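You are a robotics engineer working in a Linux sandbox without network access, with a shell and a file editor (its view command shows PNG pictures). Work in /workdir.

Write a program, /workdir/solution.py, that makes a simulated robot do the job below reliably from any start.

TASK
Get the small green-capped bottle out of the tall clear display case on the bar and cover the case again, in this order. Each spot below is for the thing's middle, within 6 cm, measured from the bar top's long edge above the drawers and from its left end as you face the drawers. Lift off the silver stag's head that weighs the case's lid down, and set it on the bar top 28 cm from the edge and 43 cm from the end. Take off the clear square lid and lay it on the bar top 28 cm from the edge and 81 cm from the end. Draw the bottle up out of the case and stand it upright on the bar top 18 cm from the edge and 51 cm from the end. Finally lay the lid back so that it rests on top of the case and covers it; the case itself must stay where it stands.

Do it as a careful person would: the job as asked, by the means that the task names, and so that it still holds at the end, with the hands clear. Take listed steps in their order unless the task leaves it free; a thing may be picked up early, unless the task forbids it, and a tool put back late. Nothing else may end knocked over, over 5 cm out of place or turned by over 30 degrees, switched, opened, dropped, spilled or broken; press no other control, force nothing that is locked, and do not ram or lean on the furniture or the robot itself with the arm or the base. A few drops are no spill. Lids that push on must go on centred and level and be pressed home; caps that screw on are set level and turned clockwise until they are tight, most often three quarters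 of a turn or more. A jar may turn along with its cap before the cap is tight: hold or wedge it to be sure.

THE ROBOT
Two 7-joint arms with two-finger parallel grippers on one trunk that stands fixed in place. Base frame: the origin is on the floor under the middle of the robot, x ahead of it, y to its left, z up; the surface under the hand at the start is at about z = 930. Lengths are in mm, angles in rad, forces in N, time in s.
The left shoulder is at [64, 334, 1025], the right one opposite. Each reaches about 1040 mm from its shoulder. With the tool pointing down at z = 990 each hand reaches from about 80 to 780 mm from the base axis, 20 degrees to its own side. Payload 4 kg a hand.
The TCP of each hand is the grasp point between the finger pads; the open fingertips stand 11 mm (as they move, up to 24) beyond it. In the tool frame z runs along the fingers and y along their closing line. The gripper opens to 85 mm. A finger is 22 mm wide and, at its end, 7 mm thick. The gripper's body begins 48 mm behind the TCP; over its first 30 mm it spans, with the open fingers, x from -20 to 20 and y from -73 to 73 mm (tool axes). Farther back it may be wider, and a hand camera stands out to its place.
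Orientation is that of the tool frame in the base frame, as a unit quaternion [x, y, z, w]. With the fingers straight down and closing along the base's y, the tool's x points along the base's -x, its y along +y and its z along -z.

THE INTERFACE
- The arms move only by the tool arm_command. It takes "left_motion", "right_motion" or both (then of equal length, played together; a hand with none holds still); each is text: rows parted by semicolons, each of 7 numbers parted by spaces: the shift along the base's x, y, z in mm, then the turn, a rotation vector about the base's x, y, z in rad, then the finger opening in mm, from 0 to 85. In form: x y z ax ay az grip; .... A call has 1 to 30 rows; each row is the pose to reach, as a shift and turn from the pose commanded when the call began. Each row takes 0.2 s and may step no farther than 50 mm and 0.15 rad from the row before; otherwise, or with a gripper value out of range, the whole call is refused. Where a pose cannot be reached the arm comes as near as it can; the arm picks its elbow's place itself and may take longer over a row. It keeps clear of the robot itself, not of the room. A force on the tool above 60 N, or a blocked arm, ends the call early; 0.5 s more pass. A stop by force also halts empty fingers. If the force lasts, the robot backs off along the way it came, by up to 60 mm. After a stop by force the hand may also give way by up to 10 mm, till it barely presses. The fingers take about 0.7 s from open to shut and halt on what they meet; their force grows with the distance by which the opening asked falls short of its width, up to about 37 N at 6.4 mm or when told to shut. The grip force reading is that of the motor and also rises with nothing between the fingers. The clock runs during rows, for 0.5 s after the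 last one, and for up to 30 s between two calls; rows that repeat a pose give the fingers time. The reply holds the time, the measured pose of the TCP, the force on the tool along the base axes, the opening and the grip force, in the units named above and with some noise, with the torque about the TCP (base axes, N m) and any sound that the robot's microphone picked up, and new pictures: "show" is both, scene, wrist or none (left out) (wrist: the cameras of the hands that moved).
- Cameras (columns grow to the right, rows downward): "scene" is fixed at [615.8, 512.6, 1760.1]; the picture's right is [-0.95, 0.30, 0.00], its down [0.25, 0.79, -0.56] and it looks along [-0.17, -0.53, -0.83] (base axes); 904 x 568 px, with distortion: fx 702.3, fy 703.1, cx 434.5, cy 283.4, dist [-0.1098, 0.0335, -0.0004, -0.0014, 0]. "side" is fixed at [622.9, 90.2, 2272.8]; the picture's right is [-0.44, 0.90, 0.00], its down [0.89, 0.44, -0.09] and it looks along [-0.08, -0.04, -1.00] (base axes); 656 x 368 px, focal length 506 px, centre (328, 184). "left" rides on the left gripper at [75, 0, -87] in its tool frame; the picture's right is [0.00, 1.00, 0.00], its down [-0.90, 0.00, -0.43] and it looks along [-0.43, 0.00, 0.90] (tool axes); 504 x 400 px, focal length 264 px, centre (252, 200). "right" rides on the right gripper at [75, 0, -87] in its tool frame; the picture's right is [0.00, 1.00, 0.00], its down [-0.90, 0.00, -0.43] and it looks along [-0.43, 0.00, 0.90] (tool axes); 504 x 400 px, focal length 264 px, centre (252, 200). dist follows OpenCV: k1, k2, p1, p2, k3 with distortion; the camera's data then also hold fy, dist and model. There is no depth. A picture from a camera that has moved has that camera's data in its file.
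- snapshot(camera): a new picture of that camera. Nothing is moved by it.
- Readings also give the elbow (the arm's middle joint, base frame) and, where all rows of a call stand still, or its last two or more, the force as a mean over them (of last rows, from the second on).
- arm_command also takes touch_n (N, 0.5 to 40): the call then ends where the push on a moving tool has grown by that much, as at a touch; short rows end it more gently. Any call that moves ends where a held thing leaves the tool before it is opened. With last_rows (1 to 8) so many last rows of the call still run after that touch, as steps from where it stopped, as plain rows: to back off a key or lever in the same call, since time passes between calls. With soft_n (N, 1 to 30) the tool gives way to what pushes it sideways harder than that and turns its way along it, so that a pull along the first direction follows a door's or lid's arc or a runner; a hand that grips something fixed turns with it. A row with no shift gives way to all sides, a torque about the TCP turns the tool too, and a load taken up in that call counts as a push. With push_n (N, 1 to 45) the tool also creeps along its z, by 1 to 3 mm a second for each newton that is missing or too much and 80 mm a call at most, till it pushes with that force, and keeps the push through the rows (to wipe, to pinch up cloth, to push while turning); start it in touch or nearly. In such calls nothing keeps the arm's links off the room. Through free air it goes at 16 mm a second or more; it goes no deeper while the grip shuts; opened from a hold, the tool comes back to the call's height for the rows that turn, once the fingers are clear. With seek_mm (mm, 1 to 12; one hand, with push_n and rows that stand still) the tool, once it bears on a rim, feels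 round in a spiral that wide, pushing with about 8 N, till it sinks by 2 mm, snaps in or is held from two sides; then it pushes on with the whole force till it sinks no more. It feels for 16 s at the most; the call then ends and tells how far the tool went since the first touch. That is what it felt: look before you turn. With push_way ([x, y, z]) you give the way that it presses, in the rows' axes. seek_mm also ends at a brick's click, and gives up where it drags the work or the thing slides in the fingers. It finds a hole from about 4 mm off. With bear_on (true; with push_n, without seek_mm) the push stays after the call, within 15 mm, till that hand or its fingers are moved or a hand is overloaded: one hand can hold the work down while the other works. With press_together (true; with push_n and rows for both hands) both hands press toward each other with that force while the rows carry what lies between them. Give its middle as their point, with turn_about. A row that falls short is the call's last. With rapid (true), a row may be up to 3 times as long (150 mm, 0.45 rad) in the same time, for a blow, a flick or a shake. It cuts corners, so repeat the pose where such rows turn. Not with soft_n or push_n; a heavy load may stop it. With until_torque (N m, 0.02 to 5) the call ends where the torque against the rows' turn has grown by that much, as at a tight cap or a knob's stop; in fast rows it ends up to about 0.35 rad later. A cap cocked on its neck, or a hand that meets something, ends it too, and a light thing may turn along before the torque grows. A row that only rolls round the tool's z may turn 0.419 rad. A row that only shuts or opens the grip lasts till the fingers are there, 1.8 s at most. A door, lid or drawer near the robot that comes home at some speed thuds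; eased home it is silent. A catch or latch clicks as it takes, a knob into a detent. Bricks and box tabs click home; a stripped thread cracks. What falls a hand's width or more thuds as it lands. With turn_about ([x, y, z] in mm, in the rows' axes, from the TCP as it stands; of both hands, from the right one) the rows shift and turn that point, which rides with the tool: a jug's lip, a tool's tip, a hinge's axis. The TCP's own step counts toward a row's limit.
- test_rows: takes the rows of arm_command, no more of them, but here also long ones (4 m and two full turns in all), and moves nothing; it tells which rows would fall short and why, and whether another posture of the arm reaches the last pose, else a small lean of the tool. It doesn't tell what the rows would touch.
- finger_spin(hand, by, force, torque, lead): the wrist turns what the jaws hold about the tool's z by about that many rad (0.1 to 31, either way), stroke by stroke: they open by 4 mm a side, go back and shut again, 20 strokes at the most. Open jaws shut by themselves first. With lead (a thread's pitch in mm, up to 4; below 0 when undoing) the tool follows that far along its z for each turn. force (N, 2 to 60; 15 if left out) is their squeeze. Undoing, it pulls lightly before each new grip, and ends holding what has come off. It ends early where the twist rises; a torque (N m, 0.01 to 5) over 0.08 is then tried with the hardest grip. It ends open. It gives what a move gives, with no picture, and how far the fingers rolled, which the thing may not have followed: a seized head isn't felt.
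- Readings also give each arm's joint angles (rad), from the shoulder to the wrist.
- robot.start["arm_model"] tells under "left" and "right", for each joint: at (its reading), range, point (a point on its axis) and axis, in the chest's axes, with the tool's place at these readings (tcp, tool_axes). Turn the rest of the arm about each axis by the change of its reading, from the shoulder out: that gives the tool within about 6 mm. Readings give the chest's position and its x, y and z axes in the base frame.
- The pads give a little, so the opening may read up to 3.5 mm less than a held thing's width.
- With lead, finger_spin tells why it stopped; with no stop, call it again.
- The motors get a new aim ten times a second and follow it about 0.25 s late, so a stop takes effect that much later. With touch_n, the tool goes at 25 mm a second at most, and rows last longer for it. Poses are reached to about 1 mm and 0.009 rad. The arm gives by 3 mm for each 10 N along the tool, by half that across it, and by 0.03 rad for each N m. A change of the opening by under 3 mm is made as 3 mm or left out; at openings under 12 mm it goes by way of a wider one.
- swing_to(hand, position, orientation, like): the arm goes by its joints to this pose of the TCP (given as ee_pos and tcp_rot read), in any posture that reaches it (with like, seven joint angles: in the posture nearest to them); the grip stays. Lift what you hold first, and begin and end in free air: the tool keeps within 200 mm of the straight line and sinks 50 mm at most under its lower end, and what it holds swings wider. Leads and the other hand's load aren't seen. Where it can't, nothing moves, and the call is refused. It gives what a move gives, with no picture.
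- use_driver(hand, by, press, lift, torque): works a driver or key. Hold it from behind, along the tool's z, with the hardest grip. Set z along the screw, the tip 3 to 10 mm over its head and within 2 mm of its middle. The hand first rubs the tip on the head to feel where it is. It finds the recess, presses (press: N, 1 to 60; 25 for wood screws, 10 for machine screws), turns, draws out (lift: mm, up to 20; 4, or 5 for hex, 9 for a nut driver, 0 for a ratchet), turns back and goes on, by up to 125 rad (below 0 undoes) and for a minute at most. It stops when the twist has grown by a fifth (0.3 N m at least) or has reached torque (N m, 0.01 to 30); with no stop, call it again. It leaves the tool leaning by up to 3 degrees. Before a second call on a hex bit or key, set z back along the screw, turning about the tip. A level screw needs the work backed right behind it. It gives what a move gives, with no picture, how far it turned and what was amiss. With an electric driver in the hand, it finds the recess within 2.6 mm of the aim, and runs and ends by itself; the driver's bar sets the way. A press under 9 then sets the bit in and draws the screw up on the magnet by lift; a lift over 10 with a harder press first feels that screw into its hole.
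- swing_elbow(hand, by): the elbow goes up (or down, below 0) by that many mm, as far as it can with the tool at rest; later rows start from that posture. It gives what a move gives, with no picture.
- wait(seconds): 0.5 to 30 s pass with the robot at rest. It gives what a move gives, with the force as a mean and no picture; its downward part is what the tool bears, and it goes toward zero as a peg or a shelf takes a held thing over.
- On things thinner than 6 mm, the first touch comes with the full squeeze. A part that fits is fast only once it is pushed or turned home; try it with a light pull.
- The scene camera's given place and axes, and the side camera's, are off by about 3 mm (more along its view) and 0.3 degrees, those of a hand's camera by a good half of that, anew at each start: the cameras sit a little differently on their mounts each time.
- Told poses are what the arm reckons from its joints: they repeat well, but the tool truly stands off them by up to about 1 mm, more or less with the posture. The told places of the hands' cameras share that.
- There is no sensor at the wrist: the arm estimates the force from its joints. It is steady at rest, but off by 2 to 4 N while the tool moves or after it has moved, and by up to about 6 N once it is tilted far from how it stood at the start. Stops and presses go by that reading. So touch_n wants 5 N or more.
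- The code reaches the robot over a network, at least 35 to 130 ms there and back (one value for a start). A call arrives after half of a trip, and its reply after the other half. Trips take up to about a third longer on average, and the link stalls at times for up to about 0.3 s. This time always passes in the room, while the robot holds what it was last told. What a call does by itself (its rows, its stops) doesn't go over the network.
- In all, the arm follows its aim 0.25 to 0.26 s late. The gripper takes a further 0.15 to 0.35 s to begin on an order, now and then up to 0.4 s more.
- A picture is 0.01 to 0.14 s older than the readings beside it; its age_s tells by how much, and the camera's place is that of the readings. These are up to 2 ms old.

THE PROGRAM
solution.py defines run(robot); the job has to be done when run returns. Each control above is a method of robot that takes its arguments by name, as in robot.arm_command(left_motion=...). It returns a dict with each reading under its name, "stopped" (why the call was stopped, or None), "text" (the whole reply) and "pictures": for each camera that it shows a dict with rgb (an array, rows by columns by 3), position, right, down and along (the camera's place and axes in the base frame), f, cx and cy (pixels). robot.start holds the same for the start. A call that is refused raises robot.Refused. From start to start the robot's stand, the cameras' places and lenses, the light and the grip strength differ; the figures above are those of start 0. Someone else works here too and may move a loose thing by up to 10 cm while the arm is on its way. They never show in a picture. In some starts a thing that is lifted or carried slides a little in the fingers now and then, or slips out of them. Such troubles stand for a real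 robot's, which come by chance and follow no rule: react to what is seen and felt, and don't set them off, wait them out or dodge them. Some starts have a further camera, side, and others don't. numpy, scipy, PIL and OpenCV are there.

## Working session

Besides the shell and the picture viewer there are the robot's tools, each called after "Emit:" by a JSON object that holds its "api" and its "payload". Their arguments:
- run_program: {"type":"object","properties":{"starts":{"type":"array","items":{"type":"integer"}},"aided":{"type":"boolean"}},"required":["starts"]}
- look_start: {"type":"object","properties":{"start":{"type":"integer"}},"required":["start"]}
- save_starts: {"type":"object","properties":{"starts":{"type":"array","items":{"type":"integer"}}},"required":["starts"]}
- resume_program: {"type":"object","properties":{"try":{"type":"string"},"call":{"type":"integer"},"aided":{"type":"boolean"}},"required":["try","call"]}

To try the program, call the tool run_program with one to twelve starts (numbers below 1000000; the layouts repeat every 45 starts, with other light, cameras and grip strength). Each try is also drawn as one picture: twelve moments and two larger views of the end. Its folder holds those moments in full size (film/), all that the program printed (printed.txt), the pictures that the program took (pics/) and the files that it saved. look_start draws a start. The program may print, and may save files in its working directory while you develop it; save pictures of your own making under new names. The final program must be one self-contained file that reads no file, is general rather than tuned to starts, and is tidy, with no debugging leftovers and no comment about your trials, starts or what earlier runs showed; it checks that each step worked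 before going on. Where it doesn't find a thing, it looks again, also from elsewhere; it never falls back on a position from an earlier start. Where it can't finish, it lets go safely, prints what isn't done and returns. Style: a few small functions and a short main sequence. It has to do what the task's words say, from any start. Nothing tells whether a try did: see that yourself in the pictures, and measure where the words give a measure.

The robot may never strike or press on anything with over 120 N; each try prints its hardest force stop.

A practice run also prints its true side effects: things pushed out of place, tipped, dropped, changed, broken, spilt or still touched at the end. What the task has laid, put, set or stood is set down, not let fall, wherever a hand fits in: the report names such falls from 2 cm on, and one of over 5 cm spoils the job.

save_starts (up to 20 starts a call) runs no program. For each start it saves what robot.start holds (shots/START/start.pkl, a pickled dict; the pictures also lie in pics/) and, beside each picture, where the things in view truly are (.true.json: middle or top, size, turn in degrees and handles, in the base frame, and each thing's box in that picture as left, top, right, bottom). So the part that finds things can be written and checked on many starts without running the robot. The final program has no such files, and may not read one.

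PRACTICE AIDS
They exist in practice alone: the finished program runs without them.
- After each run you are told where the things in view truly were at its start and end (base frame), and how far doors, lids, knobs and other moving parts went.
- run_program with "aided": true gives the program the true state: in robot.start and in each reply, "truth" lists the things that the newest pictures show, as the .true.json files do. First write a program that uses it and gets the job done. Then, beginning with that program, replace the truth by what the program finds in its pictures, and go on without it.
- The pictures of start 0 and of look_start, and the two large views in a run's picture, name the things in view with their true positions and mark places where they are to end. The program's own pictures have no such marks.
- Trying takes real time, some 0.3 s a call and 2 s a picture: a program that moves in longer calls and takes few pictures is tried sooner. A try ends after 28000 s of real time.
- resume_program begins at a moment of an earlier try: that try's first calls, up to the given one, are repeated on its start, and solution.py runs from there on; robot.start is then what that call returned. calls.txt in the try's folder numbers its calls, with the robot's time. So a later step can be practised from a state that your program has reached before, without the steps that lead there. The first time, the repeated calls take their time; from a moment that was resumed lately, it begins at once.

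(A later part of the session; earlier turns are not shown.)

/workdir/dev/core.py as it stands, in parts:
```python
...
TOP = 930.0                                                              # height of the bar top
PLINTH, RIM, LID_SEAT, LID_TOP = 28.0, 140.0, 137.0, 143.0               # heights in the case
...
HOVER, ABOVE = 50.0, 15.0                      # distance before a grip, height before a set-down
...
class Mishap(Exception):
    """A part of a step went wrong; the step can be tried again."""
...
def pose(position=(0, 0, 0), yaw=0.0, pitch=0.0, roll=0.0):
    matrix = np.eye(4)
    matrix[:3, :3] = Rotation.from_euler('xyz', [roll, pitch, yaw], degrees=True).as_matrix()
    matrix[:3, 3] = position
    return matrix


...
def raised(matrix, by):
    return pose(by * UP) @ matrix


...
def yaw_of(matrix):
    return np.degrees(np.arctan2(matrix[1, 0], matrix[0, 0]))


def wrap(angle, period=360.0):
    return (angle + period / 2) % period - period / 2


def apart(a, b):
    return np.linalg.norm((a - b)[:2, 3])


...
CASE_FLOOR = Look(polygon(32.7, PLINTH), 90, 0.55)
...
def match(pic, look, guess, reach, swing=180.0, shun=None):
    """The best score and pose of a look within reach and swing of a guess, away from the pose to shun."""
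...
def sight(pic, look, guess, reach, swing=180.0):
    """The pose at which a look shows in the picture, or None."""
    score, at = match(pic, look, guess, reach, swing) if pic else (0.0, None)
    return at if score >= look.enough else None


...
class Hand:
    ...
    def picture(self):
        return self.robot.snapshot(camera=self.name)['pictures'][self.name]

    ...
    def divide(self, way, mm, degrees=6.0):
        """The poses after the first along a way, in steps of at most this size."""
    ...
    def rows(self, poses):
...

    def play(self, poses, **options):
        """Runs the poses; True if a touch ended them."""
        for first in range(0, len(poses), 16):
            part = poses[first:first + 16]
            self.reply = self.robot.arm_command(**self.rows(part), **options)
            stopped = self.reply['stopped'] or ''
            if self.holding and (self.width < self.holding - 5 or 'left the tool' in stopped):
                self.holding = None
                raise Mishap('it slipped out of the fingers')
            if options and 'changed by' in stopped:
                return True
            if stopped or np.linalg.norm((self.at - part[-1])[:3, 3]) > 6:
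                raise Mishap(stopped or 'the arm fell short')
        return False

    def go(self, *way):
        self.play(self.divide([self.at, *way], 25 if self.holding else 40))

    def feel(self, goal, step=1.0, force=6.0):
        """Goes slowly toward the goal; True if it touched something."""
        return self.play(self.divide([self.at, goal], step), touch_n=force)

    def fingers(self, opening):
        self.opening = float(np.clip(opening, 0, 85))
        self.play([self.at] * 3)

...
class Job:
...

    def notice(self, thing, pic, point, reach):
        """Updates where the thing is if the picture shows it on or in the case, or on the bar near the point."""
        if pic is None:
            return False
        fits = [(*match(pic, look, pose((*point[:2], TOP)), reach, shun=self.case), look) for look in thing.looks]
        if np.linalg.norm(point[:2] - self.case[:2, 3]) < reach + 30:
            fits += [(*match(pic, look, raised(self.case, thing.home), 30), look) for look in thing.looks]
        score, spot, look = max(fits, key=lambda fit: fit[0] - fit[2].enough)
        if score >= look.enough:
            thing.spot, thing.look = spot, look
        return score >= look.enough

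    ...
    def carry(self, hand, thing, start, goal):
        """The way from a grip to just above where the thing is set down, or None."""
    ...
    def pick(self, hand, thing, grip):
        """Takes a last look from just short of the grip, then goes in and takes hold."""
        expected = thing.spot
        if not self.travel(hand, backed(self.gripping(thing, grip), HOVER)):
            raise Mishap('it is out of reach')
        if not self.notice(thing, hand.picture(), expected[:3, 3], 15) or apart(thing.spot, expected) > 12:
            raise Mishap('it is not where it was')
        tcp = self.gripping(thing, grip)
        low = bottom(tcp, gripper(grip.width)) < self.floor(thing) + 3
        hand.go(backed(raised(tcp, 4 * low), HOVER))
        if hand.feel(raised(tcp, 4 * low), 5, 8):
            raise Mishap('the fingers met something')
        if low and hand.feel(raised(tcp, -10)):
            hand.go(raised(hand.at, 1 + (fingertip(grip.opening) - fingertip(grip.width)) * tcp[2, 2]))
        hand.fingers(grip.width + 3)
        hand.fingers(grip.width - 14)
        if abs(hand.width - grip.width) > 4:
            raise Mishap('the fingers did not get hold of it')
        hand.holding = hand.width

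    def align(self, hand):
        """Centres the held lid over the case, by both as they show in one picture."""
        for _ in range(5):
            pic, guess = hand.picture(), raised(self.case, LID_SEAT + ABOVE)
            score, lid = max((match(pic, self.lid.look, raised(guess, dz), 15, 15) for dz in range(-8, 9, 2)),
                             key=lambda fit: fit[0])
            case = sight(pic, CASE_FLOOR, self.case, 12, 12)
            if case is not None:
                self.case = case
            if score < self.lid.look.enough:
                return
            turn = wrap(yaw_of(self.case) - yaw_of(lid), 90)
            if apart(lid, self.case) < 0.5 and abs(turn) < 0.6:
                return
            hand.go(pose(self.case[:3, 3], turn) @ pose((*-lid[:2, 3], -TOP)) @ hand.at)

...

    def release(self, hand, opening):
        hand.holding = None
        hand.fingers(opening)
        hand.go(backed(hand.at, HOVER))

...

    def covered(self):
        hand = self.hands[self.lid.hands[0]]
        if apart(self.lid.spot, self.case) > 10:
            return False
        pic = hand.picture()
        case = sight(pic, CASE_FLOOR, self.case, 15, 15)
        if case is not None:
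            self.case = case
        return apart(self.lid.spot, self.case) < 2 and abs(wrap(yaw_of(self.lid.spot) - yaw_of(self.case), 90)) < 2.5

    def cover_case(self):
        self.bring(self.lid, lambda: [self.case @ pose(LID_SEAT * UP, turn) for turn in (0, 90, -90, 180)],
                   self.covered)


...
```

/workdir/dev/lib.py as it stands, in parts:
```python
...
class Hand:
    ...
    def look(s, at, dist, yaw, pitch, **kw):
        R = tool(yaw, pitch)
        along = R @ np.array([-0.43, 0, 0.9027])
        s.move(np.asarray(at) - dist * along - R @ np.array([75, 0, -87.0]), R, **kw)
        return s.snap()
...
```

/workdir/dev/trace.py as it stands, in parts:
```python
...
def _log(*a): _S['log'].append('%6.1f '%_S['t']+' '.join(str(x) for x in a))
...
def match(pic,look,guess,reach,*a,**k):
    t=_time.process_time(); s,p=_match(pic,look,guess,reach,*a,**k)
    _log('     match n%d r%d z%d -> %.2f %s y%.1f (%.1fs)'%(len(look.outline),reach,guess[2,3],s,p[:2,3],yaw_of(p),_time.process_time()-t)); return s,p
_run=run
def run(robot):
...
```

```bash
cd /workdir && cut -c1-200 runs/019_start0/log.txt
```

```text
   0.0 survey
   3.9    l [ 359.9  273.9 1217.3] f [-2.2  0.2 -0.5] w 85.2 gf 0.0  
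   7.5    l [ 400.8  339.9 1189.9] f [-1.5 -0.9 -0.5] w 85.2 gf 0.2  
  11.4    r [ 381.7 -225.1 1201.7] f [-0.1 -0.7 -1.6] w 85.2 gf 0.0  
  15.1    r [ 400.2 -339.4 1190.2] f [-0.3  2.  -0.2] w 85.2 gf 0.1  
  17.0    l [ 321.5  550.4 1158.4] f [-1.7 -1.  -0.1] w 85.2 gf 0.0  
  17.0    pic 0
  17.0      match n64 r170 z930 -> 0.92 [371.6 666.1] y-0.3 (0.6s)
  19.4    l [ 342.4  665.8 1078.8] f [-2.  -1.8 -0.4] w 85.2 gf 0.0  
  19.4    pic 1
  19.4      match n64 r30 z930 -> 0.86 [371.3 663.6] y-0.1 (0.1s)
  24.2    l [ 546.3   74.2 1150. ] f [-2.  -1.3 -1.2] w 85.2 gf 0.0  
  25.4    l [ 571.8    0.6 1158.6] f [-2.2 -0.4 -1. ] w 85.2 gf 0.0  
  25.4    pic 2
  25.4      match n96 r170 z930 -> 0.55 [655.9  53.9] y-0.5 (1.5s)
  28.4    l [ 626.9   54.6 1161.6] f [-2.1 -0.3 -1.2] w 85.2 gf 0.0  
  28.4    pic 3
  28.4      match n96 r30 z930 -> 0.64 [651.5  52.3] y-0.2 (0.1s)
  28.4    survey None case [651.5  52.3] y-0.2 | true [ 650.   50. 1000.] y0 t0 lid [ 650.   50. 1070.] y0 t0 corner [371.3 663.6]
  28.4 find stag's head
  33.3    l [ 651.5  120.4 1160.9] f [-2.8  1.8 -1. ] w 85.2 gf 0.1  
  33.3    pic 4
  33.3      match n166 r40 z930 -> 0.21 [621.3   8.1] y-120.5 (0.1s)
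  33.3      match n166 r30 z1073 -> 0.52 [655.   48.2] y-0.3 (0.3s)
  33.3   notice stag's head True [ 655.    48.2 1073. ] y-0.3 look 0 | true [ 652.   49. 1099.] y0 t1
  33.3 plan stag's head
  36.0    l [ 651.5  120.5 1160.9] f [-2.9  1.8 -0.9] w 28.1 gf 0.0  
  36.0 pick stag's head
  37.2    l [ 655.3  128.8 1117.9] f [-3.   2.8  1. ] w 28.1 gf 0.1  | [ 652.   49. 1099.] y0 t1
  37.2    pic 5
  37.2      match n166 r15 z930 -> 0.00 [655.   48.2] y0.0 (0.0s)
  37.2      match n166 r30 z1073 -> 0.52 [654.5  49.1] y-0.0 (0.2s)
  37.2   notice stag's head True [ 654.5   49.1 1073. ] y-0.0 look 0 | true [ 652.   49. 1099.] y0 t1
  38.4    l [ 655.   129.4 1122.7] f [-2.9  1.6  0.3] w 28.1 gf 0.1  | [ 652.   49. 1099.] y0 t1
  41.2    l [ 654.5   84.4 1098.3] f [-3.1  3.3  0.4] w 28.1 gf 0.0  | [ 652.   49. 1099.] y0 t1
  44.1    l [ 653.6   85.2 1093. ] f [-3.5  2.4  2.4] w 28.1 gf 0.0 stopped in row 11 (left hand): the force on the tool changed | [ 652.   49. 1099.] y0 t1
  44.9    l [ 653.6   85.6 1094.1] f [-2.2  2.4  0.8] w 28.1 gf 0.0  | [ 652.   49. 1099.] y0 t1
  46.5    l [ 653.8   86.  1094.1] f [-2.2  2.4  0.8] w 19.2 gf 0.0  | [ 652.   49. 1099.] y0 t1
  48.4    l [ 653.9   86.  1094. ] f [-2.1  2.7  0.9] w 15.9 gf 36.8  | [ 653.   49. 1099.] y-2 t1
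  48.4 place stag's head
  52.0    l [650.8 269.4 966.2] f [-2.3  4.   0.2] w 15.9 gf 37.2  | [650. 233. 972.] y-3 t1
  55.8    l [650.8 269.9 951.2] f [-3.6  2.5 -1.1] w 15.9 gf 36.5  | [650. 233. 957.] y-2 t1
  57.6    l [650.8 269.4 951. ] f [-2.8  1.4  0.6] w 15.9 gf 36.7 stopped in row 6 (left hand): the force on the tool changed  | [650. 233. 956.] y-3 t1
  59.2    l [650.8 269.4 951. ] f [-2.7  1.6  0.2] w 27.6 gf 0.1  | [650. 232. 956.] y-3 t1
  60.2    l [651.  313.3 973.7] f [-2.2  1.9  1.1] w 27.6 gf 0.1  | [650. 232. 956.] y-3 t1
  60.2 find stag's head
  61.3    l [ 650.4  304.3 1018. ] f [-2.   2.4 -0.3] w 27.6 gf 0.1  
  61.3    pic 6
  61.3      match n166 r40 z930 -> 0.67 [652.  231.8] y-2.7 (0.4s)
  61.3   notice stag's head True [652.  231.8 930. ] y-2.7 look 0 | true [650. 232. 956.] y-3 t1
  61.3 find lid
  65.8    l [ 400.   340.1 1189.7] f [-1.8 -0.8 -2. ] w 27.6 gf 0.0  
  69.0    r [ 621.8   52.3 1161.6] f [-0.7 -0.3 -0.2] w 85.2 gf 0.0  
  69.0    pic 7
  69.0      match n48 r40 z930 -> 0.32 [674.6  88.3] y0.6 (0.0s)
  69.0      match n48 r30 z1067 -> 0.93 [651.   51.2] y-0.5 (0.0s)
  69.0   notice lid True [ 651.    51.2 1067. ] y-0.5 look 0 | true [ 650.   50. 1070.] y0 t0
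  69.0 plan lid
  69.0 pick lid
  70.5    r [ 629.    50.8 1125.7] f [-0.1 -0.2 -1.7] w 85.2 gf 0.1  | [ 650.   50. 1070.] y0 t0
  70.5    pic 8
  70.5      match n48 r15 z930 -> 0.00 [651.   51.2] y0.0 (0.0s)
  70.5      match n48 r30 z1067 -> 0.89 [650.7  51.2] y-0.3 (0.0s)
  70.5   notice lid True [ 650.7   51.2 1067. ] y-0.3 look 0 | true [ 650.   50. 1070.] y0 t0
  71.4    r [ 629.6   51.6 1127.5] f [-0.2  0.1 -0.5] w 85.2 gf 0.1  | [ 650.   50. 1070.] y0 t0
  74.2    r [ 650.2   50.7 1079.7] f [ 0.2 -1.3  0. ] w 85.2 gf 0.1  | [ 650.   50. 1070.] y0 t0
  75.8    r [ 649.7   50.9 1080.3] f [ 0.3 -1.3 -1.1] w 77.2 gf 0.1  | [ 650.   50. 1070.] y0 t0
  77.5    r [ 649.7   50.7 1080.5] f [ 0.2 -2.4 -0.6] w 74.0 gf 36.9  | [ 650.   51. 1070.] y0 t0
  77.5 place lid
  81.3    r [ 649.5 -146.3  968.3] f [-0.1  1.4 -1.7] w 74.0 gf 36.3  | [ 650. -146.  957.] y0 t1
  85.1    r [ 649.4 -146.5  952.3] f [-0.5  0.3 -0.6] w 74.0 gf 36.5  | [ 650. -146.  942.] y0 t1
  87.9    r [ 649.4 -146.9  948.3] f [0.1 0.5 0.8] w 74.0 gf 36.5 stopped in row 11 (right hand): the force on the tool change | [ 650. -146.  938.] y0 t1
  89.5    r [ 649.4 -146.8  948.3] f [ 0.3  0.8 -0.1] w 85.2 gf 0.1  | [ 650. -146.  933.] y0 t0
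  90.5    r [ 628.3 -146.9  993.2] f [-0.1  0.3 -1.2] w 85.2 gf 0.0  | [ 650. -146.  933.] y0 t0
  90.5 find lid
  91.4    r [ 621.2 -146.2 1025.3] f [-0.8 -1.  -1.1] w 85.2 gf 0.0  
  91.4    pic 9
  91.4      match n48 r40 z930 -> 0.95 [ 650.1 -145.5] y-0.3 (0.1s)
  91.4   notice lid True [ 650.1 -145.5  930. ] y-0.3 look 0 | true [ 650. -146.  933.] y0 t0
  91.4 find bottle
  94.9    r [ 401.  -339.9 1189. ] f [-1.1 -0.2 -2.6] w 85.2 gf 0.0  
  97.8    l [ 621.9   51.1 1142.7] f [-1.3 -1.6 -1.9] w 27.6 gf 0.0  
  97.8    pic 10
  97.8      match n24 r40 z930 -> 0.23 [615.4  90.9] y0.0 (0.0s)
  97.8      match n24 r30 z958 -> 0.99 [652.2  52.3] y-0.2 (0.0s)
  97.8   notice bottle True [652.2  52.3 958. ] y-0.2 look 0 | true [ 650.   50. 1004.] y-90 t0
  97.8 plan bottle
  99.4    l [ 621.9   51.5 1142.8] f [-1.  -2.1 -1.6] w 31.6 gf 0.1  
  99.4 pick bottle
 100.6    l [ 627.    52.1 1113.6] f [-2.  -2.5 -1.8] w 31.6 gf 0.0  | [ 650.   50. 1004.] y-90 t0
 100.6    pic 11
 100.6      match n24 r15 z930 -> 0.00 [652.2  52.3] y0.0 (0.0s)
 100.6      match n24 r30 z958 -> 0.99 [652.  52.] y-0.2 (0.0s)
 100.6   notice bottle True [652.  52. 958.] y-0.2 look 0 | true [ 650.   50. 1004.] y-90 t0
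 101.6    l [ 626.1   52.4 1112.7] f [-1.6 -0.4 -1.6] w 31.6 gf 0.0  | [ 650.   50. 1004.] y-90 t0
 104.2    l [ 647.3   52.  1066.7] f [-2.2 -2.4  0.2] w 31.6 gf 0.0  | [ 650.   50. 1004.] y-90 t0
 105.8    l [ 647.3   52.1 1067. ] f [-2.2 -2.2  0.3] w 23.6 gf 0.0  | [ 650.   50. 1004.] y-90 t0
 107.4    l [ 647.3   52.1 1067. ] f [-2.2 -2.4  0.4] w 21.2 gf 36.5  | [ 650.   51. 1005.] y-90 t1
 107.4 place bottle
 111.3    l [ 545.2  153.4 1101.7] f [-1.4 -0.8 -1.3] w 21.2 gf 36.7  | [ 548.  152. 1039.] y-90 t1
 112.3    l [ 547.5  154.  1053.8] f [-0.5 -1.7 -2.4] w 21.2 gf 37.1  | [550. 153. 991.] y-90 t1
 116.1    l [ 546.8  153.4 1039. ] f [-1.  -0.7 -0.5] w 21.2 gf 36.8  | [549. 152. 977.] y-90 t0
 117.7    l [ 547.2  153.5 1039. ] f [-2.3 -2.3  0.2] w 21.2 gf 36.8 stopped in row 5 (left hand): the force on the tool changed  | [550. 152. 977.] y-90 t1
 119.3    l [ 547.5  154.4 1039.1] f [-1.2 -1.6 -0.4] w 32.0 gf 0.1  | [550. 153. 976.] y-90 t0
 120.3    l [ 526.   154.6 1084.2] f [-0.9 -2.1 -1. ] w 32.0 gf 0.0  | [550. 153. 976.] y-90 t0
 120.3 find bottle
 121.3    l [ 522.3  153.8 1115.5] f [-2.  -1.1 -1.6] w 32.0 gf 0.0  
 121.3    pic 12
 121.3      match n24 r40 z930 -> 0.96 [552.7 154.3] y0.0 (0.0s)
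 121.3   notice bottle True [552.7 154.3 930. ] y0.0 look 0 | true [550. 153. 976.] y-90 t0
 121.3 find lid
 123.5    l [ 399.   338.8 1190.1] f [-2.2 -1.8 -1.9] w 32.0 gf 0.1  
 126.8    r [ 619.5 -146.2 1026.4] f [-1.1 -0.7 -2.7] w 85.2 gf 0.0  
 126.8    pic 13
 126.8      match n48 r40 z930 -> 0.97 [ 650.2 -145.5] y-0.2 (0.1s)
 126.8   notice lid True [ 650.2 -145.5  930. ] y-0.2 look 0 | true [ 650. -146.  933.] y0 t0
 126.8 covered
 126.8    covered False case [651.5  52.3] y-0.2 | true [ 650.   51. 1000.] y0 t0 lid [ 650. -146.  933.] y0 t0 corner [371.3 663.6]
 126.8 plan lid
 126.8 pick lid
 128.8    r [ 629.5 -144.8  993.1] f [ 0.  -0.2 -1.4] w 85.2 gf 0.1  | [ 703. -219.  933.] y-2 t0
 128.8    pic 14
 128.8      match n48 r15 z930 -> 0.20 [ 643.8 -142.4] y-36.6 (0.0s)
 128.8   notice lid False [ 650.2 -145.5  930. ] y-0.2 look 0 | true [ 703. -219.  933.] y-2 t0
 128.8 !! pick lid Mishap('it is not where it was')
 128.8 let_go
 130.2    r [ 629.5 -144.9  993.3] f [-0.2 -0.1 -1.6] w 85.2 gf 0.1  | [ 703. -219.  933.] y-2 t0
 131.2    r [ 607.8 -145.  1039. ] f [-0.5 -0.1 -0.8] w 85.2 gf 0.1  | [ 703. -219.  933.] y-2 t0
 131.2 find lid
 132.2    r [ 621.4 -145.6 1025.1] f [-1.4  0.7 -0.8] w 85.2 gf 0.0  
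 132.2    pic 15
 132.2      match n48 r40 z930 -> 0.22 [ 638.4 -127.1] y-2.6 (0.1s)
 132.2   notice lid False [ 650.2 -145.5  930. ] y-0.2 look 0 | true [ 703. -219.  933.] y-2 t0
 133.8    r [ 621.6 -144.6 1158.1] f [-1.6  1.8 -1.2] w 85.2 gf 0.1  
 133.8    pic 16
 133.8      match n48 r170 z930 -> 0.90 [ 704.1 -217.5] y-2.4 (0.4s)
 133.8      match n48 r30 z1067 -> 0.32 [648.9  49.2] y0.9 (0.0s)
 133.8   notice lid True [ 704.1 -217.5  930. ] y-2.4 look 0 | true [ 703. -219.  933.] y-2 t0
 136.1    r [ 675.  -218.5 1024.3] f [-0.8  1.  -0.5] w 85.2 gf 0.1  
 136.1    pic 17
 136.1      match n48 r40 z930 -> 0.93 [ 703.7 -218.1] y-2.3 (0.1s)
 136.1   notice lid True [ 703.7 -218.1  930. ] y-2.3 look 0 | true [ 703. -219.  933.] y-2 t0
 136.1 covered
 136.1    covered False case [651.5  52.3] y-0.2 | true [ 650.   51. 1000.] y0 t0 lid [ 703. -219.  933.] y-2 t0 corner [371.3 663.6]
 136.1 plan lid
 136.1 pick lid
 137.5    r [ 681.8 -216.7  995.5] f [-2.1  2.  -0.5] w 85.2 gf 0.1  | [ 703. -219.  933.] y-2 t0
 137.5    pic 18
 137.5      match n48 r15 z930 -> 0.91 [ 703.7 -218.1] y-2.1 (0.0s)
 137.5   notice lid True [ 703.7 -218.1  930. ] y-2.1 look 0 | true [ 703. -219.  933.] y-2 t0
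 138.5    r [ 681.6 -217.2  998.1] f [-1.1  1.6 -2.5] w 85.2 gf 0.2  | [ 703. -219.  933.] y-2 t0
 141.1    r [ 702.9 -218.2  952.2] f [-1.1  0.6  0.2] w 85.2 gf 0.1  | [ 703. -219.  933.] y-2 t0
 144.5    r [ 704.3 -218.1  944. ] f [-3.7  0.   4.7] w 85.2 gf 0.2  | [ 703. -219.  933.] y-2 t0
 146.6    r [ 704.1 -218.5  947. ] f [-0.7  1.4 -1.2] w 77.2 gf 0.1 stopped in row 3 (right hand): the held thing left the tool; | [ 703. -218.  933.] y-2 t0
 146.6 !! pick lid Mishap('stopped in row 3 (right hand): the held thing left the tool; the commanded pose is now the measured one')
 146.6 let_go
 148.2    r [ 704.2 -218.5  947.2] f [-0.6  1.4 -1.1] w 85.2 gf 0.1  | [ 703. -218.  933.] y-2 t0
 149.3    r [ 683.3 -217.6  993.4] f [ 1.1  0.5 -0.9] w 85.2 gf 0.1  | [ 703. -218.  933.] y-2 t0
 149.3 find lid
 150.2    r [ 673.8 -217.8 1023.9] f [ 0.4  1.6 -0.3] w 85.2 gf 0.0  
 150.2    pic 19
 150.2      match n48 r40 z930 -> 0.93 [ 703.6 -217.2] y-2.3 (0.1s)
 150.2   notice lid True [ 703.6 -217.2  930. ] y-2.3 look 0 | true [ 703. -218.  933.] y-2 t0
 150.2 covered
 150.2    covered False case [651.5  52.3] y-0.2 | true [ 650.   51. 1000.] y0 t0 lid [ 703. -218.  933.] y-2 t0 corner [371.3 663.6]
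 150.2 plan lid
 150.2 pick lid
 151.6    r [ 682.5 -216.6  994.6] f [ 0.  -1.4 -0.5] w 85.2 gf 0.0  | [ 703. -218.  933.] y-2 t0
 151.6    pic 20
 151.6      match n48 r15 z930 -> 0.94 [ 703.9 -217.1] y-2.1 (0.0s)
 151.6   notice lid True [ 703.9 -217.1  930. ] y-2.1 look 0 | true [ 703. -218.  933.] y-2 t0
 152.7    r [ 682.3 -217.2  998.5] f [ 0.9 -1.5 -0.9] w 85.2 gf 0.1  | [ 703. -218.  933.] y-2 t0
 155.3    r [ 703.1 -215.9  953.1] f [-1.5 -1.9  0.7] w 85.2 gf 0.0  | [ 703. -218.  933.] y-2 t0
 159.1    r [ 703.3 -216.6  944.1] f [-0.3 -1.3  2.2] w 85.2 gf 0.2 stopped in row 15 (right hand): the force on the tool change | [ 703. -218.  933.] y-2 t0
 160.0    r [ 703.  -217.5  948.9] f [-1.  -1.3 -0.2] w 85.2 gf 0.1  | [ 703. -218.  933.] y-2 t0
 161.6    r [ 702.8 -217.4  948.6] f [-1.1 -0.8 -0.1] w 77.2 gf 0.2  | [ 703. -218.  933.] y-2 t0
 163.2    r [ 702.8 -217.3  948.8] f [-1.4 -0.8  0.8] w 74.0 gf 37.2  | [ 703. -217.  933.] y-2 t0
 163.2 place lid
 167.0    r [ 660.     3.2 1112.6] f [-0.9  0.2 -1.6] w 74.0 gf 36.7  | [ 661.    3. 1097.] y-1 t0
 168.3    r [ 650.5   52.  1101.7] f [ 0.4 -1.6 -0.2] w 74.0 gf 37.0  | [ 651.   53. 1086.] y0 t0
 168.3 align
 168.3    pic 21
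 168.3      match n48 r15 z1074 -> 0.54 [652.   55.7] y-0.9 (0.0s)
 168.3      match n48 r15 z1076 -> 0.62 [648.9  55.4] y-0.4 (0.0s)
 168.3      match n48 r15 z1078 -> 0.51 [649.3  52.8] y-0.4 (0.0s)
 168.3      match n48 r15 z1080 -> 0.81 [651.1  53.5] y-0.6 (0.0s)
 168.3      match n48 r15 z1082 -> 0.84 [651.8  53.6] y-0.6 (0.0s)
 168.3      match n48 r15 z1084 -> 0.49 [651.1  53.4] y-0.8 (0.0s)
 168.3      match n48 r15 z1086 -> 0.48 [651.3  54.8] y-0.5 (0.0s)
 168.3      match n48 r15 z1088 -> 0.44 [651.   55.4] y-1.2 (0.0s)
 168.3      match n48 r15 z1090 -> 0.46 [651.   56.2] y-0.8 (0.0s)
 168.3      match n48 r12 z930 -> 0.85 [651.9  51.7] y-0.1 (0.0s)
 169.4    r [ 649.8   49.7 1101.3] f [ 0.6 -0.6  0.1] w 74.0 gf 36.9  | [ 650.   50. 1086.] y0 t0
 169.4    pic 22
 169.4      match n48 r15 z1074 -> 0.48 [651.   55.2] y0.0 (0.0s)
 169.4      match n48 r15 z1076 -> 0.46 [651.2  55.7] y0.5 (0.0s)
 169.4      match n48 r15 z1078 -> 0.46 [649.7  51.1] y2.7 (0.0s)
 169.4      match n48 r15 z1080 -> 0.86 [650.5  51.5] y0.3 (0.0s)
 169.4      match n48 r15 z1082 -> 0.82 [651.1  51.3] y0.3 (0.0s)
 169.4      match n48 r15 z1084 -> 0.49 [650.7  52.2] y0.6 (0.0s)
 169.4      match n48 r15 z1086 -> 0.46 [650.4  52.8] y-0.5 (0.0s)
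 169.4      match n48 r15 z1088 -> 0.44 [650.4  53.5] y-0.7 (0.0s)
 169.4      match n48 r15 z1090 -> 0.51 [650.6  54.2] y0.0 (0.0s)
 169.4      match n48 r12 z930 -> 0.89 [651.4  51.8] y0.2 (0.0s)
 170.5    r [ 651.9   50.9 1100.9] f [0.4 0.4 0.4] w 74.0 gf 36.3  | [ 652.   51. 1085.] y0 t0
 170.5    pic 23
 170.5      match n48 r15 z1074 -> 0.63 [649.2  48.4] y0.0 (0.0s)
 170.5      match n48 r15 z1076 -> 0.53 [649.6  53.5] y0.3 (0.0s)
 170.5      match n48 r15 z1078 -> 0.49 [653.   51.9] y0.0 (0.0s)
 170.5      match n48 r15 z1080 -> 0.85 [652.4  52.3] y0.4 (0.0s)
 170.5      match n48 r15 z1082 -> 0.76 [652.9  52.3] y0.3 (0.0s)
 170.5      match n48 r15 z1084 -> 0.50 [652.2  51.1] y-0.2 (0.0s)
 170.5      match n48 r15 z1086 -> 0.46 [652.6  50.5] y0.1 (0.0s)
 170.5      match n48 r15 z1088 -> 0.43 [652.   54.2] y-0.6 (0.0s)
 170.5      match n48 r15 z1090 -> 0.49 [652.   54.8] y0.5 (0.0s)
 170.5      match n48 r12 z930 -> 0.85 [650.9  51.8] y0.0 (0.0s)
 171.7    r [ 650.4   49.8 1101.6] f [0.5 0.  0.2] w 74.0 gf 36.3  | [ 651.   50. 1086.] y0 t0
 171.7    pic 24
 171.7      match n48 r15 z1074 -> 0.48 [651.3  49.5] y0.6 (0.0s)
 171.7      match n48 r15 z1076 -> 0.57 [648.9  49.9] y0.1 (0.0s)
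 171.7      match n48 r15 z1078 -> 0.47 [651.6  51. ] y0.0 (0.0s)
 171.7      match n48 r15 z1080 -> 0.86 [650.9  51.3] y0.2 (0.0s)
 171.7      match n48 r15 z1082 -> 0.81 [651.6  51.3] y0.4 (0.0s)
 171.7      match n48 r15 z1084 -> 0.51 [651.1  50.4] y-0.3 (0.0s)
 171.7      match n48 r15 z1086 -> 0.45 [651.   52.8] y-0.4 (0.0s)
 171.7      match n48 r15 z1088 -> 0.46 [650.7  53.5] y-0.6 (0.0s)
 171.7      match n48 r15 z1090 -> 0.49 [651.   54.2] y0.3 (0.0s)
 171.7      match n48 r12 z930 -> 0.88 [651.7  51.7] y0.1 (0.0s)
 172.8    r [ 650.5   50.  1101.1] f [ 0.8 -0.3  0.2] w 74.0 gf 36.8  | [ 651.   50. 1085.] y0 t0
 172.8    pic 25
 172.8      match n48 r15 z1074 -> 0.47 [651.7  53.5] y-1.0 (0.0s)
 172.8      match n48 r15 z1076 -> 0.57 [649.   55.9] y-0.8 (0.0s)
 172.8      match n48 r15 z1078 -> 0.48 [651.8  51.2] y-0.5 (0.0s)
 172.8      match n48 r15 z1080 -> 0.83 [651.   51.6] y-0.3 (0.0s)
 172.8      match n48 r15 z1082 -> 0.73 [651.6  51.7] y-0.4 (0.0s)
 172.8      match n48 r15 z1084 -> 0.50 [651.   50.4] y-0.3 (0.0s)
 172.8      match n48 r15 z1086 -> 0.45 [651.2  53.2] y-0.8 (0.0s)
 172.8      match n48 r15 z1088 -> 0.47 [650.4  54. ] y-0.1 (0.0s)
 172.8      match n48 r15 z1090 -> 0.48 [650.7  54.2] y0.2 (0.0s)
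 172.8      match n48 r12 z930 -> 0.87 [651.8  51.8] y-0.1 (0.0s)
 173.9    r [ 651.8   50.9 1100.3] f [ 0.8 -0.6 -0.6] w 74.0 gf 36.5  | [ 652.   51. 1084.] y0 t0
 173.9    align None case [651.8  51.8] y-0.1 | true [ 650.   51. 1000.] y0 t0 lid [ 652.   51. 1084.] y0 t0 corner [371.3 663.6]
 177.8    r [ 651.9   50.5 1088.5] f [1.1 0.8 2.2] w 74.0 gf 36.7  | [ 652.   51. 1073.] y0 t1
 179.0    r [ 651.5   50.9 1087.9] f [0.1 1.3 2.1] w 74.0 gf 36.7 stopped in row 3 (right hand): the force on the tool changed | [ 652.   51. 1072.] y0 t2
 180.4    r [ 651.3   50.8 1087.5] f [ 0.4  1.6 -0.2] w 84.8 gf 0.1  | [ 652.   51. 1072.] y0 t3
 181.4    r [ 630.1   50.4 1132.6] f [ 0.3 -1.5 -1.2] w 84.8 gf 0.0  | [ 652.   51. 1072.] y0 t3
 181.4 find lid
 182.4    r [ 622.8   52.5 1161. ] f [ 0.2 -0.1 -1.5] w 84.8 gf 0.2  
 182.4    pic 26
 182.4      match n48 r40 z930 -> 0.30 [625.1  87.1] y3.0 (0.0s)
 182.4      match n48 r30 z1067 -> 0.95 [652.6  52.2] y0.1 (0.0s)
 182.4   notice lid True [ 652.6   52.2 1067. ] y0.1 look 0 | true [ 652.   51. 1072.] y0 t3
 182.4 covered
 182.4    pic 27
 182.4      match n48 r15 z930 -> 0.86 [650.5  51.8] y-0.3 (0.0s)
 182.4    covered False case [650.5  51.8] y-0.3 | true [ 650.   51. 1000.] y0 t0 lid [ 652.   51. 1072.] y0 t3 corner [371.3 663.6]
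 182.4 plan lid
 182.4 pick lid
 183.7    r [ 630.    52.6 1129.4] f [-1.2  0.5 -1.3] w 84.8 gf 0.6  | [ 652.   51. 1072.] y0 t3
 183.7    pic 28
 183.7      match n48 r15 z930 -> 0.00 [652.6  52.2] y0.0 (0.0s)
 183.7      match n48 r30 z1067 -> 0.94 [652.6  51.9] y-0.4 (0.0s)
 183.7   notice lid True [ 652.6   51.9 1067. ] y-0.4 look 0 | true [ 652.   51. 1072.] y0 t3
 184.7    r [ 631.4   51.4 1124.5] f [-0.9 -0.3  0. ] w 84.8 gf 0.0  | [ 652.   51. 1072.] y0 t3
 187.3    r [ 652.4   51.9 1080.5] f [0.4 1.9 1.3] w 84.8 gf 0.1  | [ 652.   51. 1072.] y0 t3
 188.7    r [ 652.3   51.9 1080.8] f [0.2 1.9 1.4] w 76.8 gf 0.0  | [ 652.   51. 1072.] y0 t3
 190.3    r [ 652.2   52.  1081.1] f [0.4 1.4 2.2] w 74.0 gf 36.8  | [ 651.   52. 1072.] y0 t3
 190.3 place lid
 191.9    r [ 649.6   52.1 1096.2] f [-0.6  0.6 -1.9] w 74.0 gf 37.0  | [ 649.   52. 1087.] y0 t2
 191.9 align
 191.9    pic 29
 191.9      match n48 r15 z1074 -> 0.67 [644.9  56.5] y0.5 (0.0s)
 191.9      match n48 r15 z1076 -> 0.46 [646.   55.5] y0.2 (0.0s)
 191.9      match n48 r15 z1078 -> 0.51 [649.2  55.1] y-0.3 (0.0s)
 191.9      match n48 r15 z1080 -> 0.77 [648.6  53.8] y-0.0 (0.0s)
 191.9      match n48 r15 z1082 -> 0.82 [649.5  53.6] y0.0 (0.0s)
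 191.9      match n48 r15 z1084 -> 0.51 [649.   53.9] y-0.6 (0.0s)
 191.9      match n48 r15 z1086 -> 0.47 [648.9  55.2] y-0.7 (0.0s)
 191.9      match n48 r15 z1088 -> 0.44 [648.8  55.4] y-0.8 (0.0s)
 191.9      match n48 r15 z1090 -> 0.48 [648.7  56.5] y-0.9 (0.0s)
 191.9      match n48 r12 z930 -> 0.88 [651.1  53.2] y-0.3 (0.0s)
 193.1    r [ 651.7   51.6 1095.7] f [-0.5  0.3 -1.7] w 74.0 gf 37.0  | [ 651.   52. 1086.] y0 t2
 193.1    pic 30
 193.1      match n48 r15 z1074 -> 0.59 [646.7  55.8] y-0.3 (0.0s)
 193.1      match n48 r15 z1076 -> 0.46 [648.7  54.6] y-0.5 (0.0s)
 193.1      match n48 r15 z1078 -> 0.50 [651.1  54.5] y-1.1 (0.0s)
 193.1      match n48 r15 z1080 -> 0.77 [650.6  52.6] y-1.2 (0.0s)
 193.1      match n48 r15 z1082 -> 0.79 [651.3  52.9] y-0.9 (0.0s)
 193.1      match n48 r15 z1084 -> 0.49 [650.7  53.6] y-1.5 (0.0s)
 193.1      match n48 r15 z1086 -> 0.47 [651.1  54.2] y-1.0 (0.0s)
 193.1      match n48 r15 z1088 -> 0.46 [650.5  54.6] y-0.4 (0.0s)
 193.1      match n48 r15 z1090 -> 0.50 [650.6  55.6] y-1.7 (0.0s)
 193.1      match n48 r12 z930 -> 0.89 [650.9  52.7] y-0.3 (0.0s)
 193.1    align None case [650.9  52.7] y-0.3 | true [ 650.   52. 1000.] y0 t0 lid [ 651.   52. 1086.] y0 t2 corner [371.3 663.6]
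 197.4    r [ 651.2   51.7 1080.7] f [1.4 0.9 0.9] w 74.0 gf 37.2  | [ 651.   52. 1072.] y0 t2
 199.7    r [ 651.6   51.7 1078.5] f [-0.6  0.   0.1] w 74.0 gf 36.9 stopped in row 9 (right hand): the force on the tool changed | [ 651.   52. 1070.] y0 t0
 201.3    r [ 652.4   51.8 1078.6] f [-0.7 -0.4 -1.3] w 84.8 gf 0.0  | [ 651.   52. 1070.] y0 t0
 202.3    r [ 630.6   52.  1123.9] f [-0.2  0.9  0.7] w 84.8 gf 0.1  | [ 651.   52. 1070.] y0 t0
 202.3 find lid
 203.3    r [ 621.    51.5 1160.6] f [ 1.1  1.  -0.9] w 84.8 gf 0.0  
 203.3    pic 31
 203.3      match n48 r40 z930 -> 0.27 [627.9  87.3] y-1.1 (0.0s)
 203.3      match n48 r30 z1067 -> 0.95 [652.3  53.1] y0.2 (0.0s)
 203.3   notice lid True [ 652.3   53.1 1067. ] y0.2 look 0 | true [ 651.   52. 1070.] y0 t0
 203.3 covered
 203.3    pic 32
 203.3      match n48 r15 z930 -> 0.87 [651.3  53.2] y-0.4 (0.0s)
 203.3    covered True case [651.3  53.2] y-0.4 | true [ 650.   52. 1000.] y0 t0 lid [ 651.   52. 1070.] y0 t0 corner [371.3 663.6]
 203.3 find stag's head
 206.8    r [ 400.  -340.5 1191.2] f [-0.6  1.1 -0.3] w 84.8 gf 0.0  
 211.0    l [ 652.4  302.8 1017.1] f [-2.1  2.1 -0.3] w 32.0 gf 0.0  
 211.0    pic 33
 211.0      match n166 r40 z930 -> 0.64 [651.9 232.1] y-2.0 (0.4s)
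 211.0   notice stag's head True [651.9 232.1 930. ] y-2.0 look 0 | true [650. 232. 956.] y-3 t1
 211.0 find bottle
 215.8    l [ 522.9  153.8 1114.9] f [-1.6 -1.1 -1.3] w 32.0 gf 0.1  
 215.8    pic 34
 215.8      match n24 r40 z930 -> 0.96 [552.6 154.7] y0.0 (0.0s)
 215.8   notice bottle True [552.6 154.7 930. ] y0.0 look 0 | true [550. 153. 976.] y-90 t0
 218.1    l [ 400.5  340.5 1190.8] f [-2.1 -1.7  0.6] w 32.0 gf 0.0  
```

View /workdir/runs/019_start0/film.png

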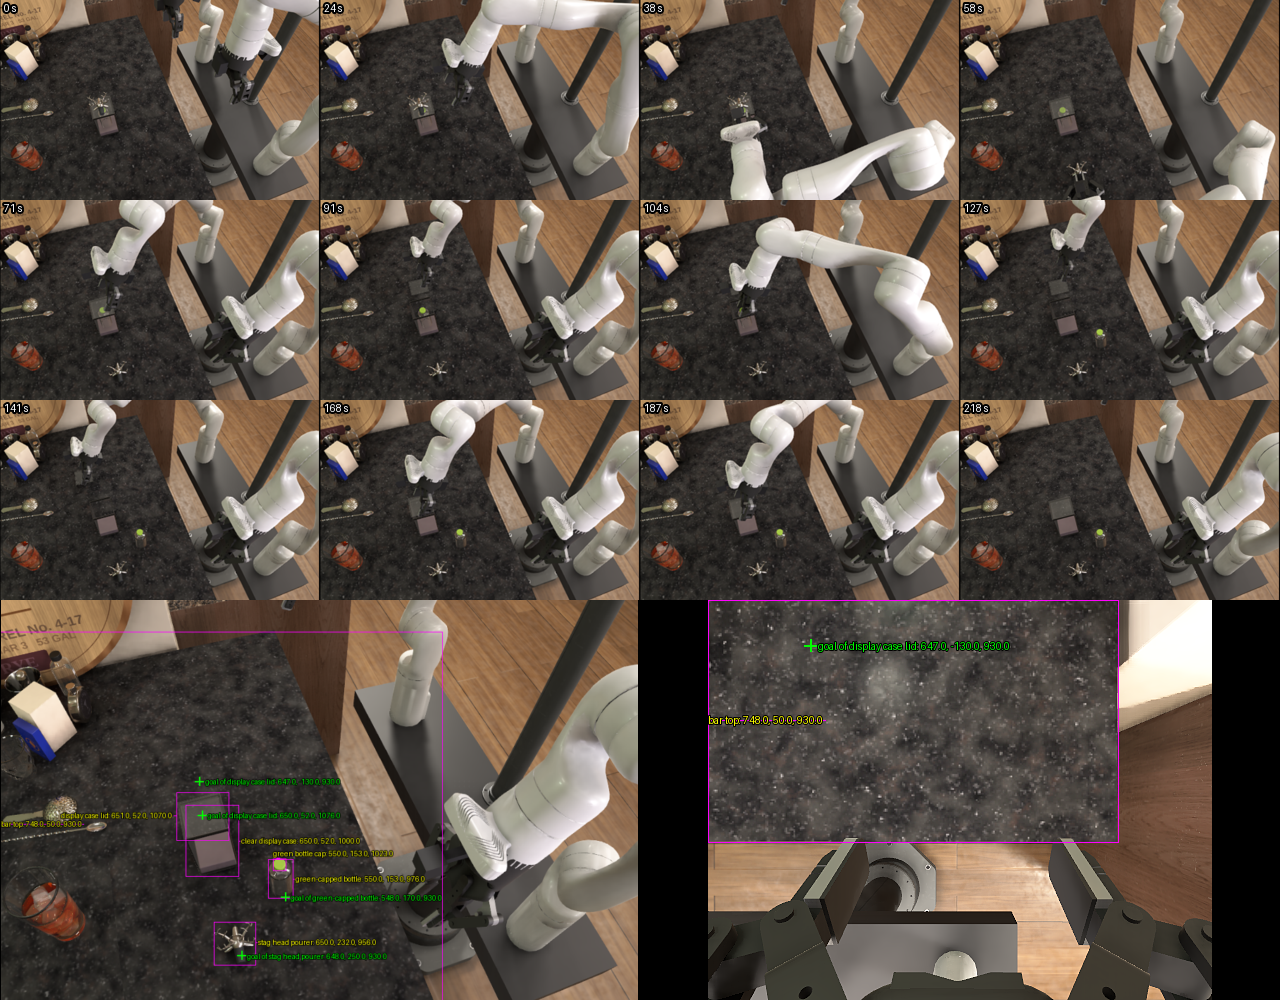

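```bash
cd /workdir && python3 - <<'EOF'
s=open('dev/core.py').read()
def rep(old,new):
    global s
    assert s.count(old)==1,(s.count(old),old)
    s=s.replace(old,new)
def between(a,b,new):
    global s
    i=s.index(a); j=s.index(b,i); s=s[:i]+new+s[j:]
between("    def play(self","    def fingers(",'''    def play(self, poses, **options):
        """Runs the poses in one call; True if a touch ended it."""
        self.reply = self.robot.arm_command(**self.rows(poses), **options)
        stopped = self.reply['stopped'] or ''
        if self.holding and (self.width < self.holding - 5 or 'left the tool' in stopped):
            self.holding = None
            raise Mishap('it slipped out of the fingers')
        if 'changed by' in stopped:
            return True
        if stopped and 'left the tool' not in stopped or 'out of reach' in self.reply['text'] and not options:
            raise Mishap(stopped or 'the arm fell short')
        return False

    def go(self, *way):
        poses = self.divide([self.at, *way], 25 if self.holding else 40)
        for first in range(0, len(poses), 25):
            self.play(poses[first:first + 25])

    def feel(self, goal, step=1.0, force=6.0):
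        """Goes slowly toward the goal; True if it touched something."""
        step = max(step, np.linalg.norm((goal - self.at)[:3, 3]) / 29)
        return self.play(self.divide([self.at, goal], step), touch_n=force)

''')
rep("hand.feel(raised(tcp, -10))","hand.feel(raised(tcp, -18))")
rep('''        if np.linalg.norm(point[:2] - self.case[:2, 3]) < reach + 30:
''','''        if np.linalg.norm(point[:2] - self.case[:2, 3]) < reach + 30:
            self.notice_case(pic)
''')
rep('''    def notice(self, thing''','''    def notice_case(self, pic):
        at = sight(pic, CASE_FLOOR, self.case, 30)
        if at is not None:
            self.case = at

    def notice(self, thing''')
between("    def align(self","    def release(",'''    def align(self, hand, held):
        """Centres the held lid over the case, by both as they show in one picture."""
        for _ in range(5):
            pic, guess = hand.picture(), hand.at @ held
            self.notice_case(pic)
            fits = [match(pic, self.lid.look, raised(guess, dz), 15, 15) for dz in range(-8, 5)]
            score, lid = max(fits, key=lambda fit: fit[0])
            if score < self.lid.look.enough:
                lid = guess
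            turn = wrap(yaw_of(self.case) - yaw_of(lid), 90)
            if apart(lid, self.case) < 0.8 and abs(turn) < 0.8:
                return
            hand.go(pose(self.case[:3, 3], turn) @ pose((*-lid[:2, 3], -TOP)) @ hand.at)

    def lower(self, hand):
        if not hand.feel(raised(hand.at, -ABOVE - 20)):
            raise Mishap('it met nothing to rest on')

    def seat(self, hand, held):
        """Lowers the lid onto the case until its height shows that it has sunk into the rim."""
        for again in range(4):
            if again:
                hand.go(raised(hand.at, 7))
            self.align(hand, held)
            self.lower(hand)
            if (hand.at @ held)[2, 3] < TOP + LID_SEAT + 1.2:
                return

    def place(self, hand, thing, grip, goal):
        way = self.carry(hand, thing, hand.at, goal)
        if way is None:
            raise Mishap('the way is not clear')
        held = np.linalg.inv(hand.at) @ thing.at
        try:
            hand.go(*way)
            if goal[2, 3] > TOP:
                self.seat(hand, held)
            else:
                self.lower(hand)
        finally:
            thing.spot = pose((*(hand.at @ held)[:2, 3], goal[2, 3] if hand.holding else TOP), yaw_of(goal))
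            thing.look = thing.looks[0]
        self.release(hand, grip.opening)

''')
between("    def covered(self","    def cover_case(",'''    def covered(self):
        return apart(self.lid.spot, self.case) < 2.5 and abs(wrap(yaw_of(self.lid.spot) - yaw_of(self.case), 90)) < 3

''')
open('dev/core.py','w').write(s)
t=open('dev/trace.py').read()
t=t.replace("    _log('     match","    if reach!=15 or s>0.7: _log('     match")
t=t.replace("yaw_of(p),_time.process_time()-t)); return s,p","yaw_of(p),_time.process_time()-t))\n    return s,p")
open('dev/trace.py','w').write(t)
EOF
cat dev/core.py dev/trace.py > solution.py; python3 -c "import solution"
```

```text
(no output)
```

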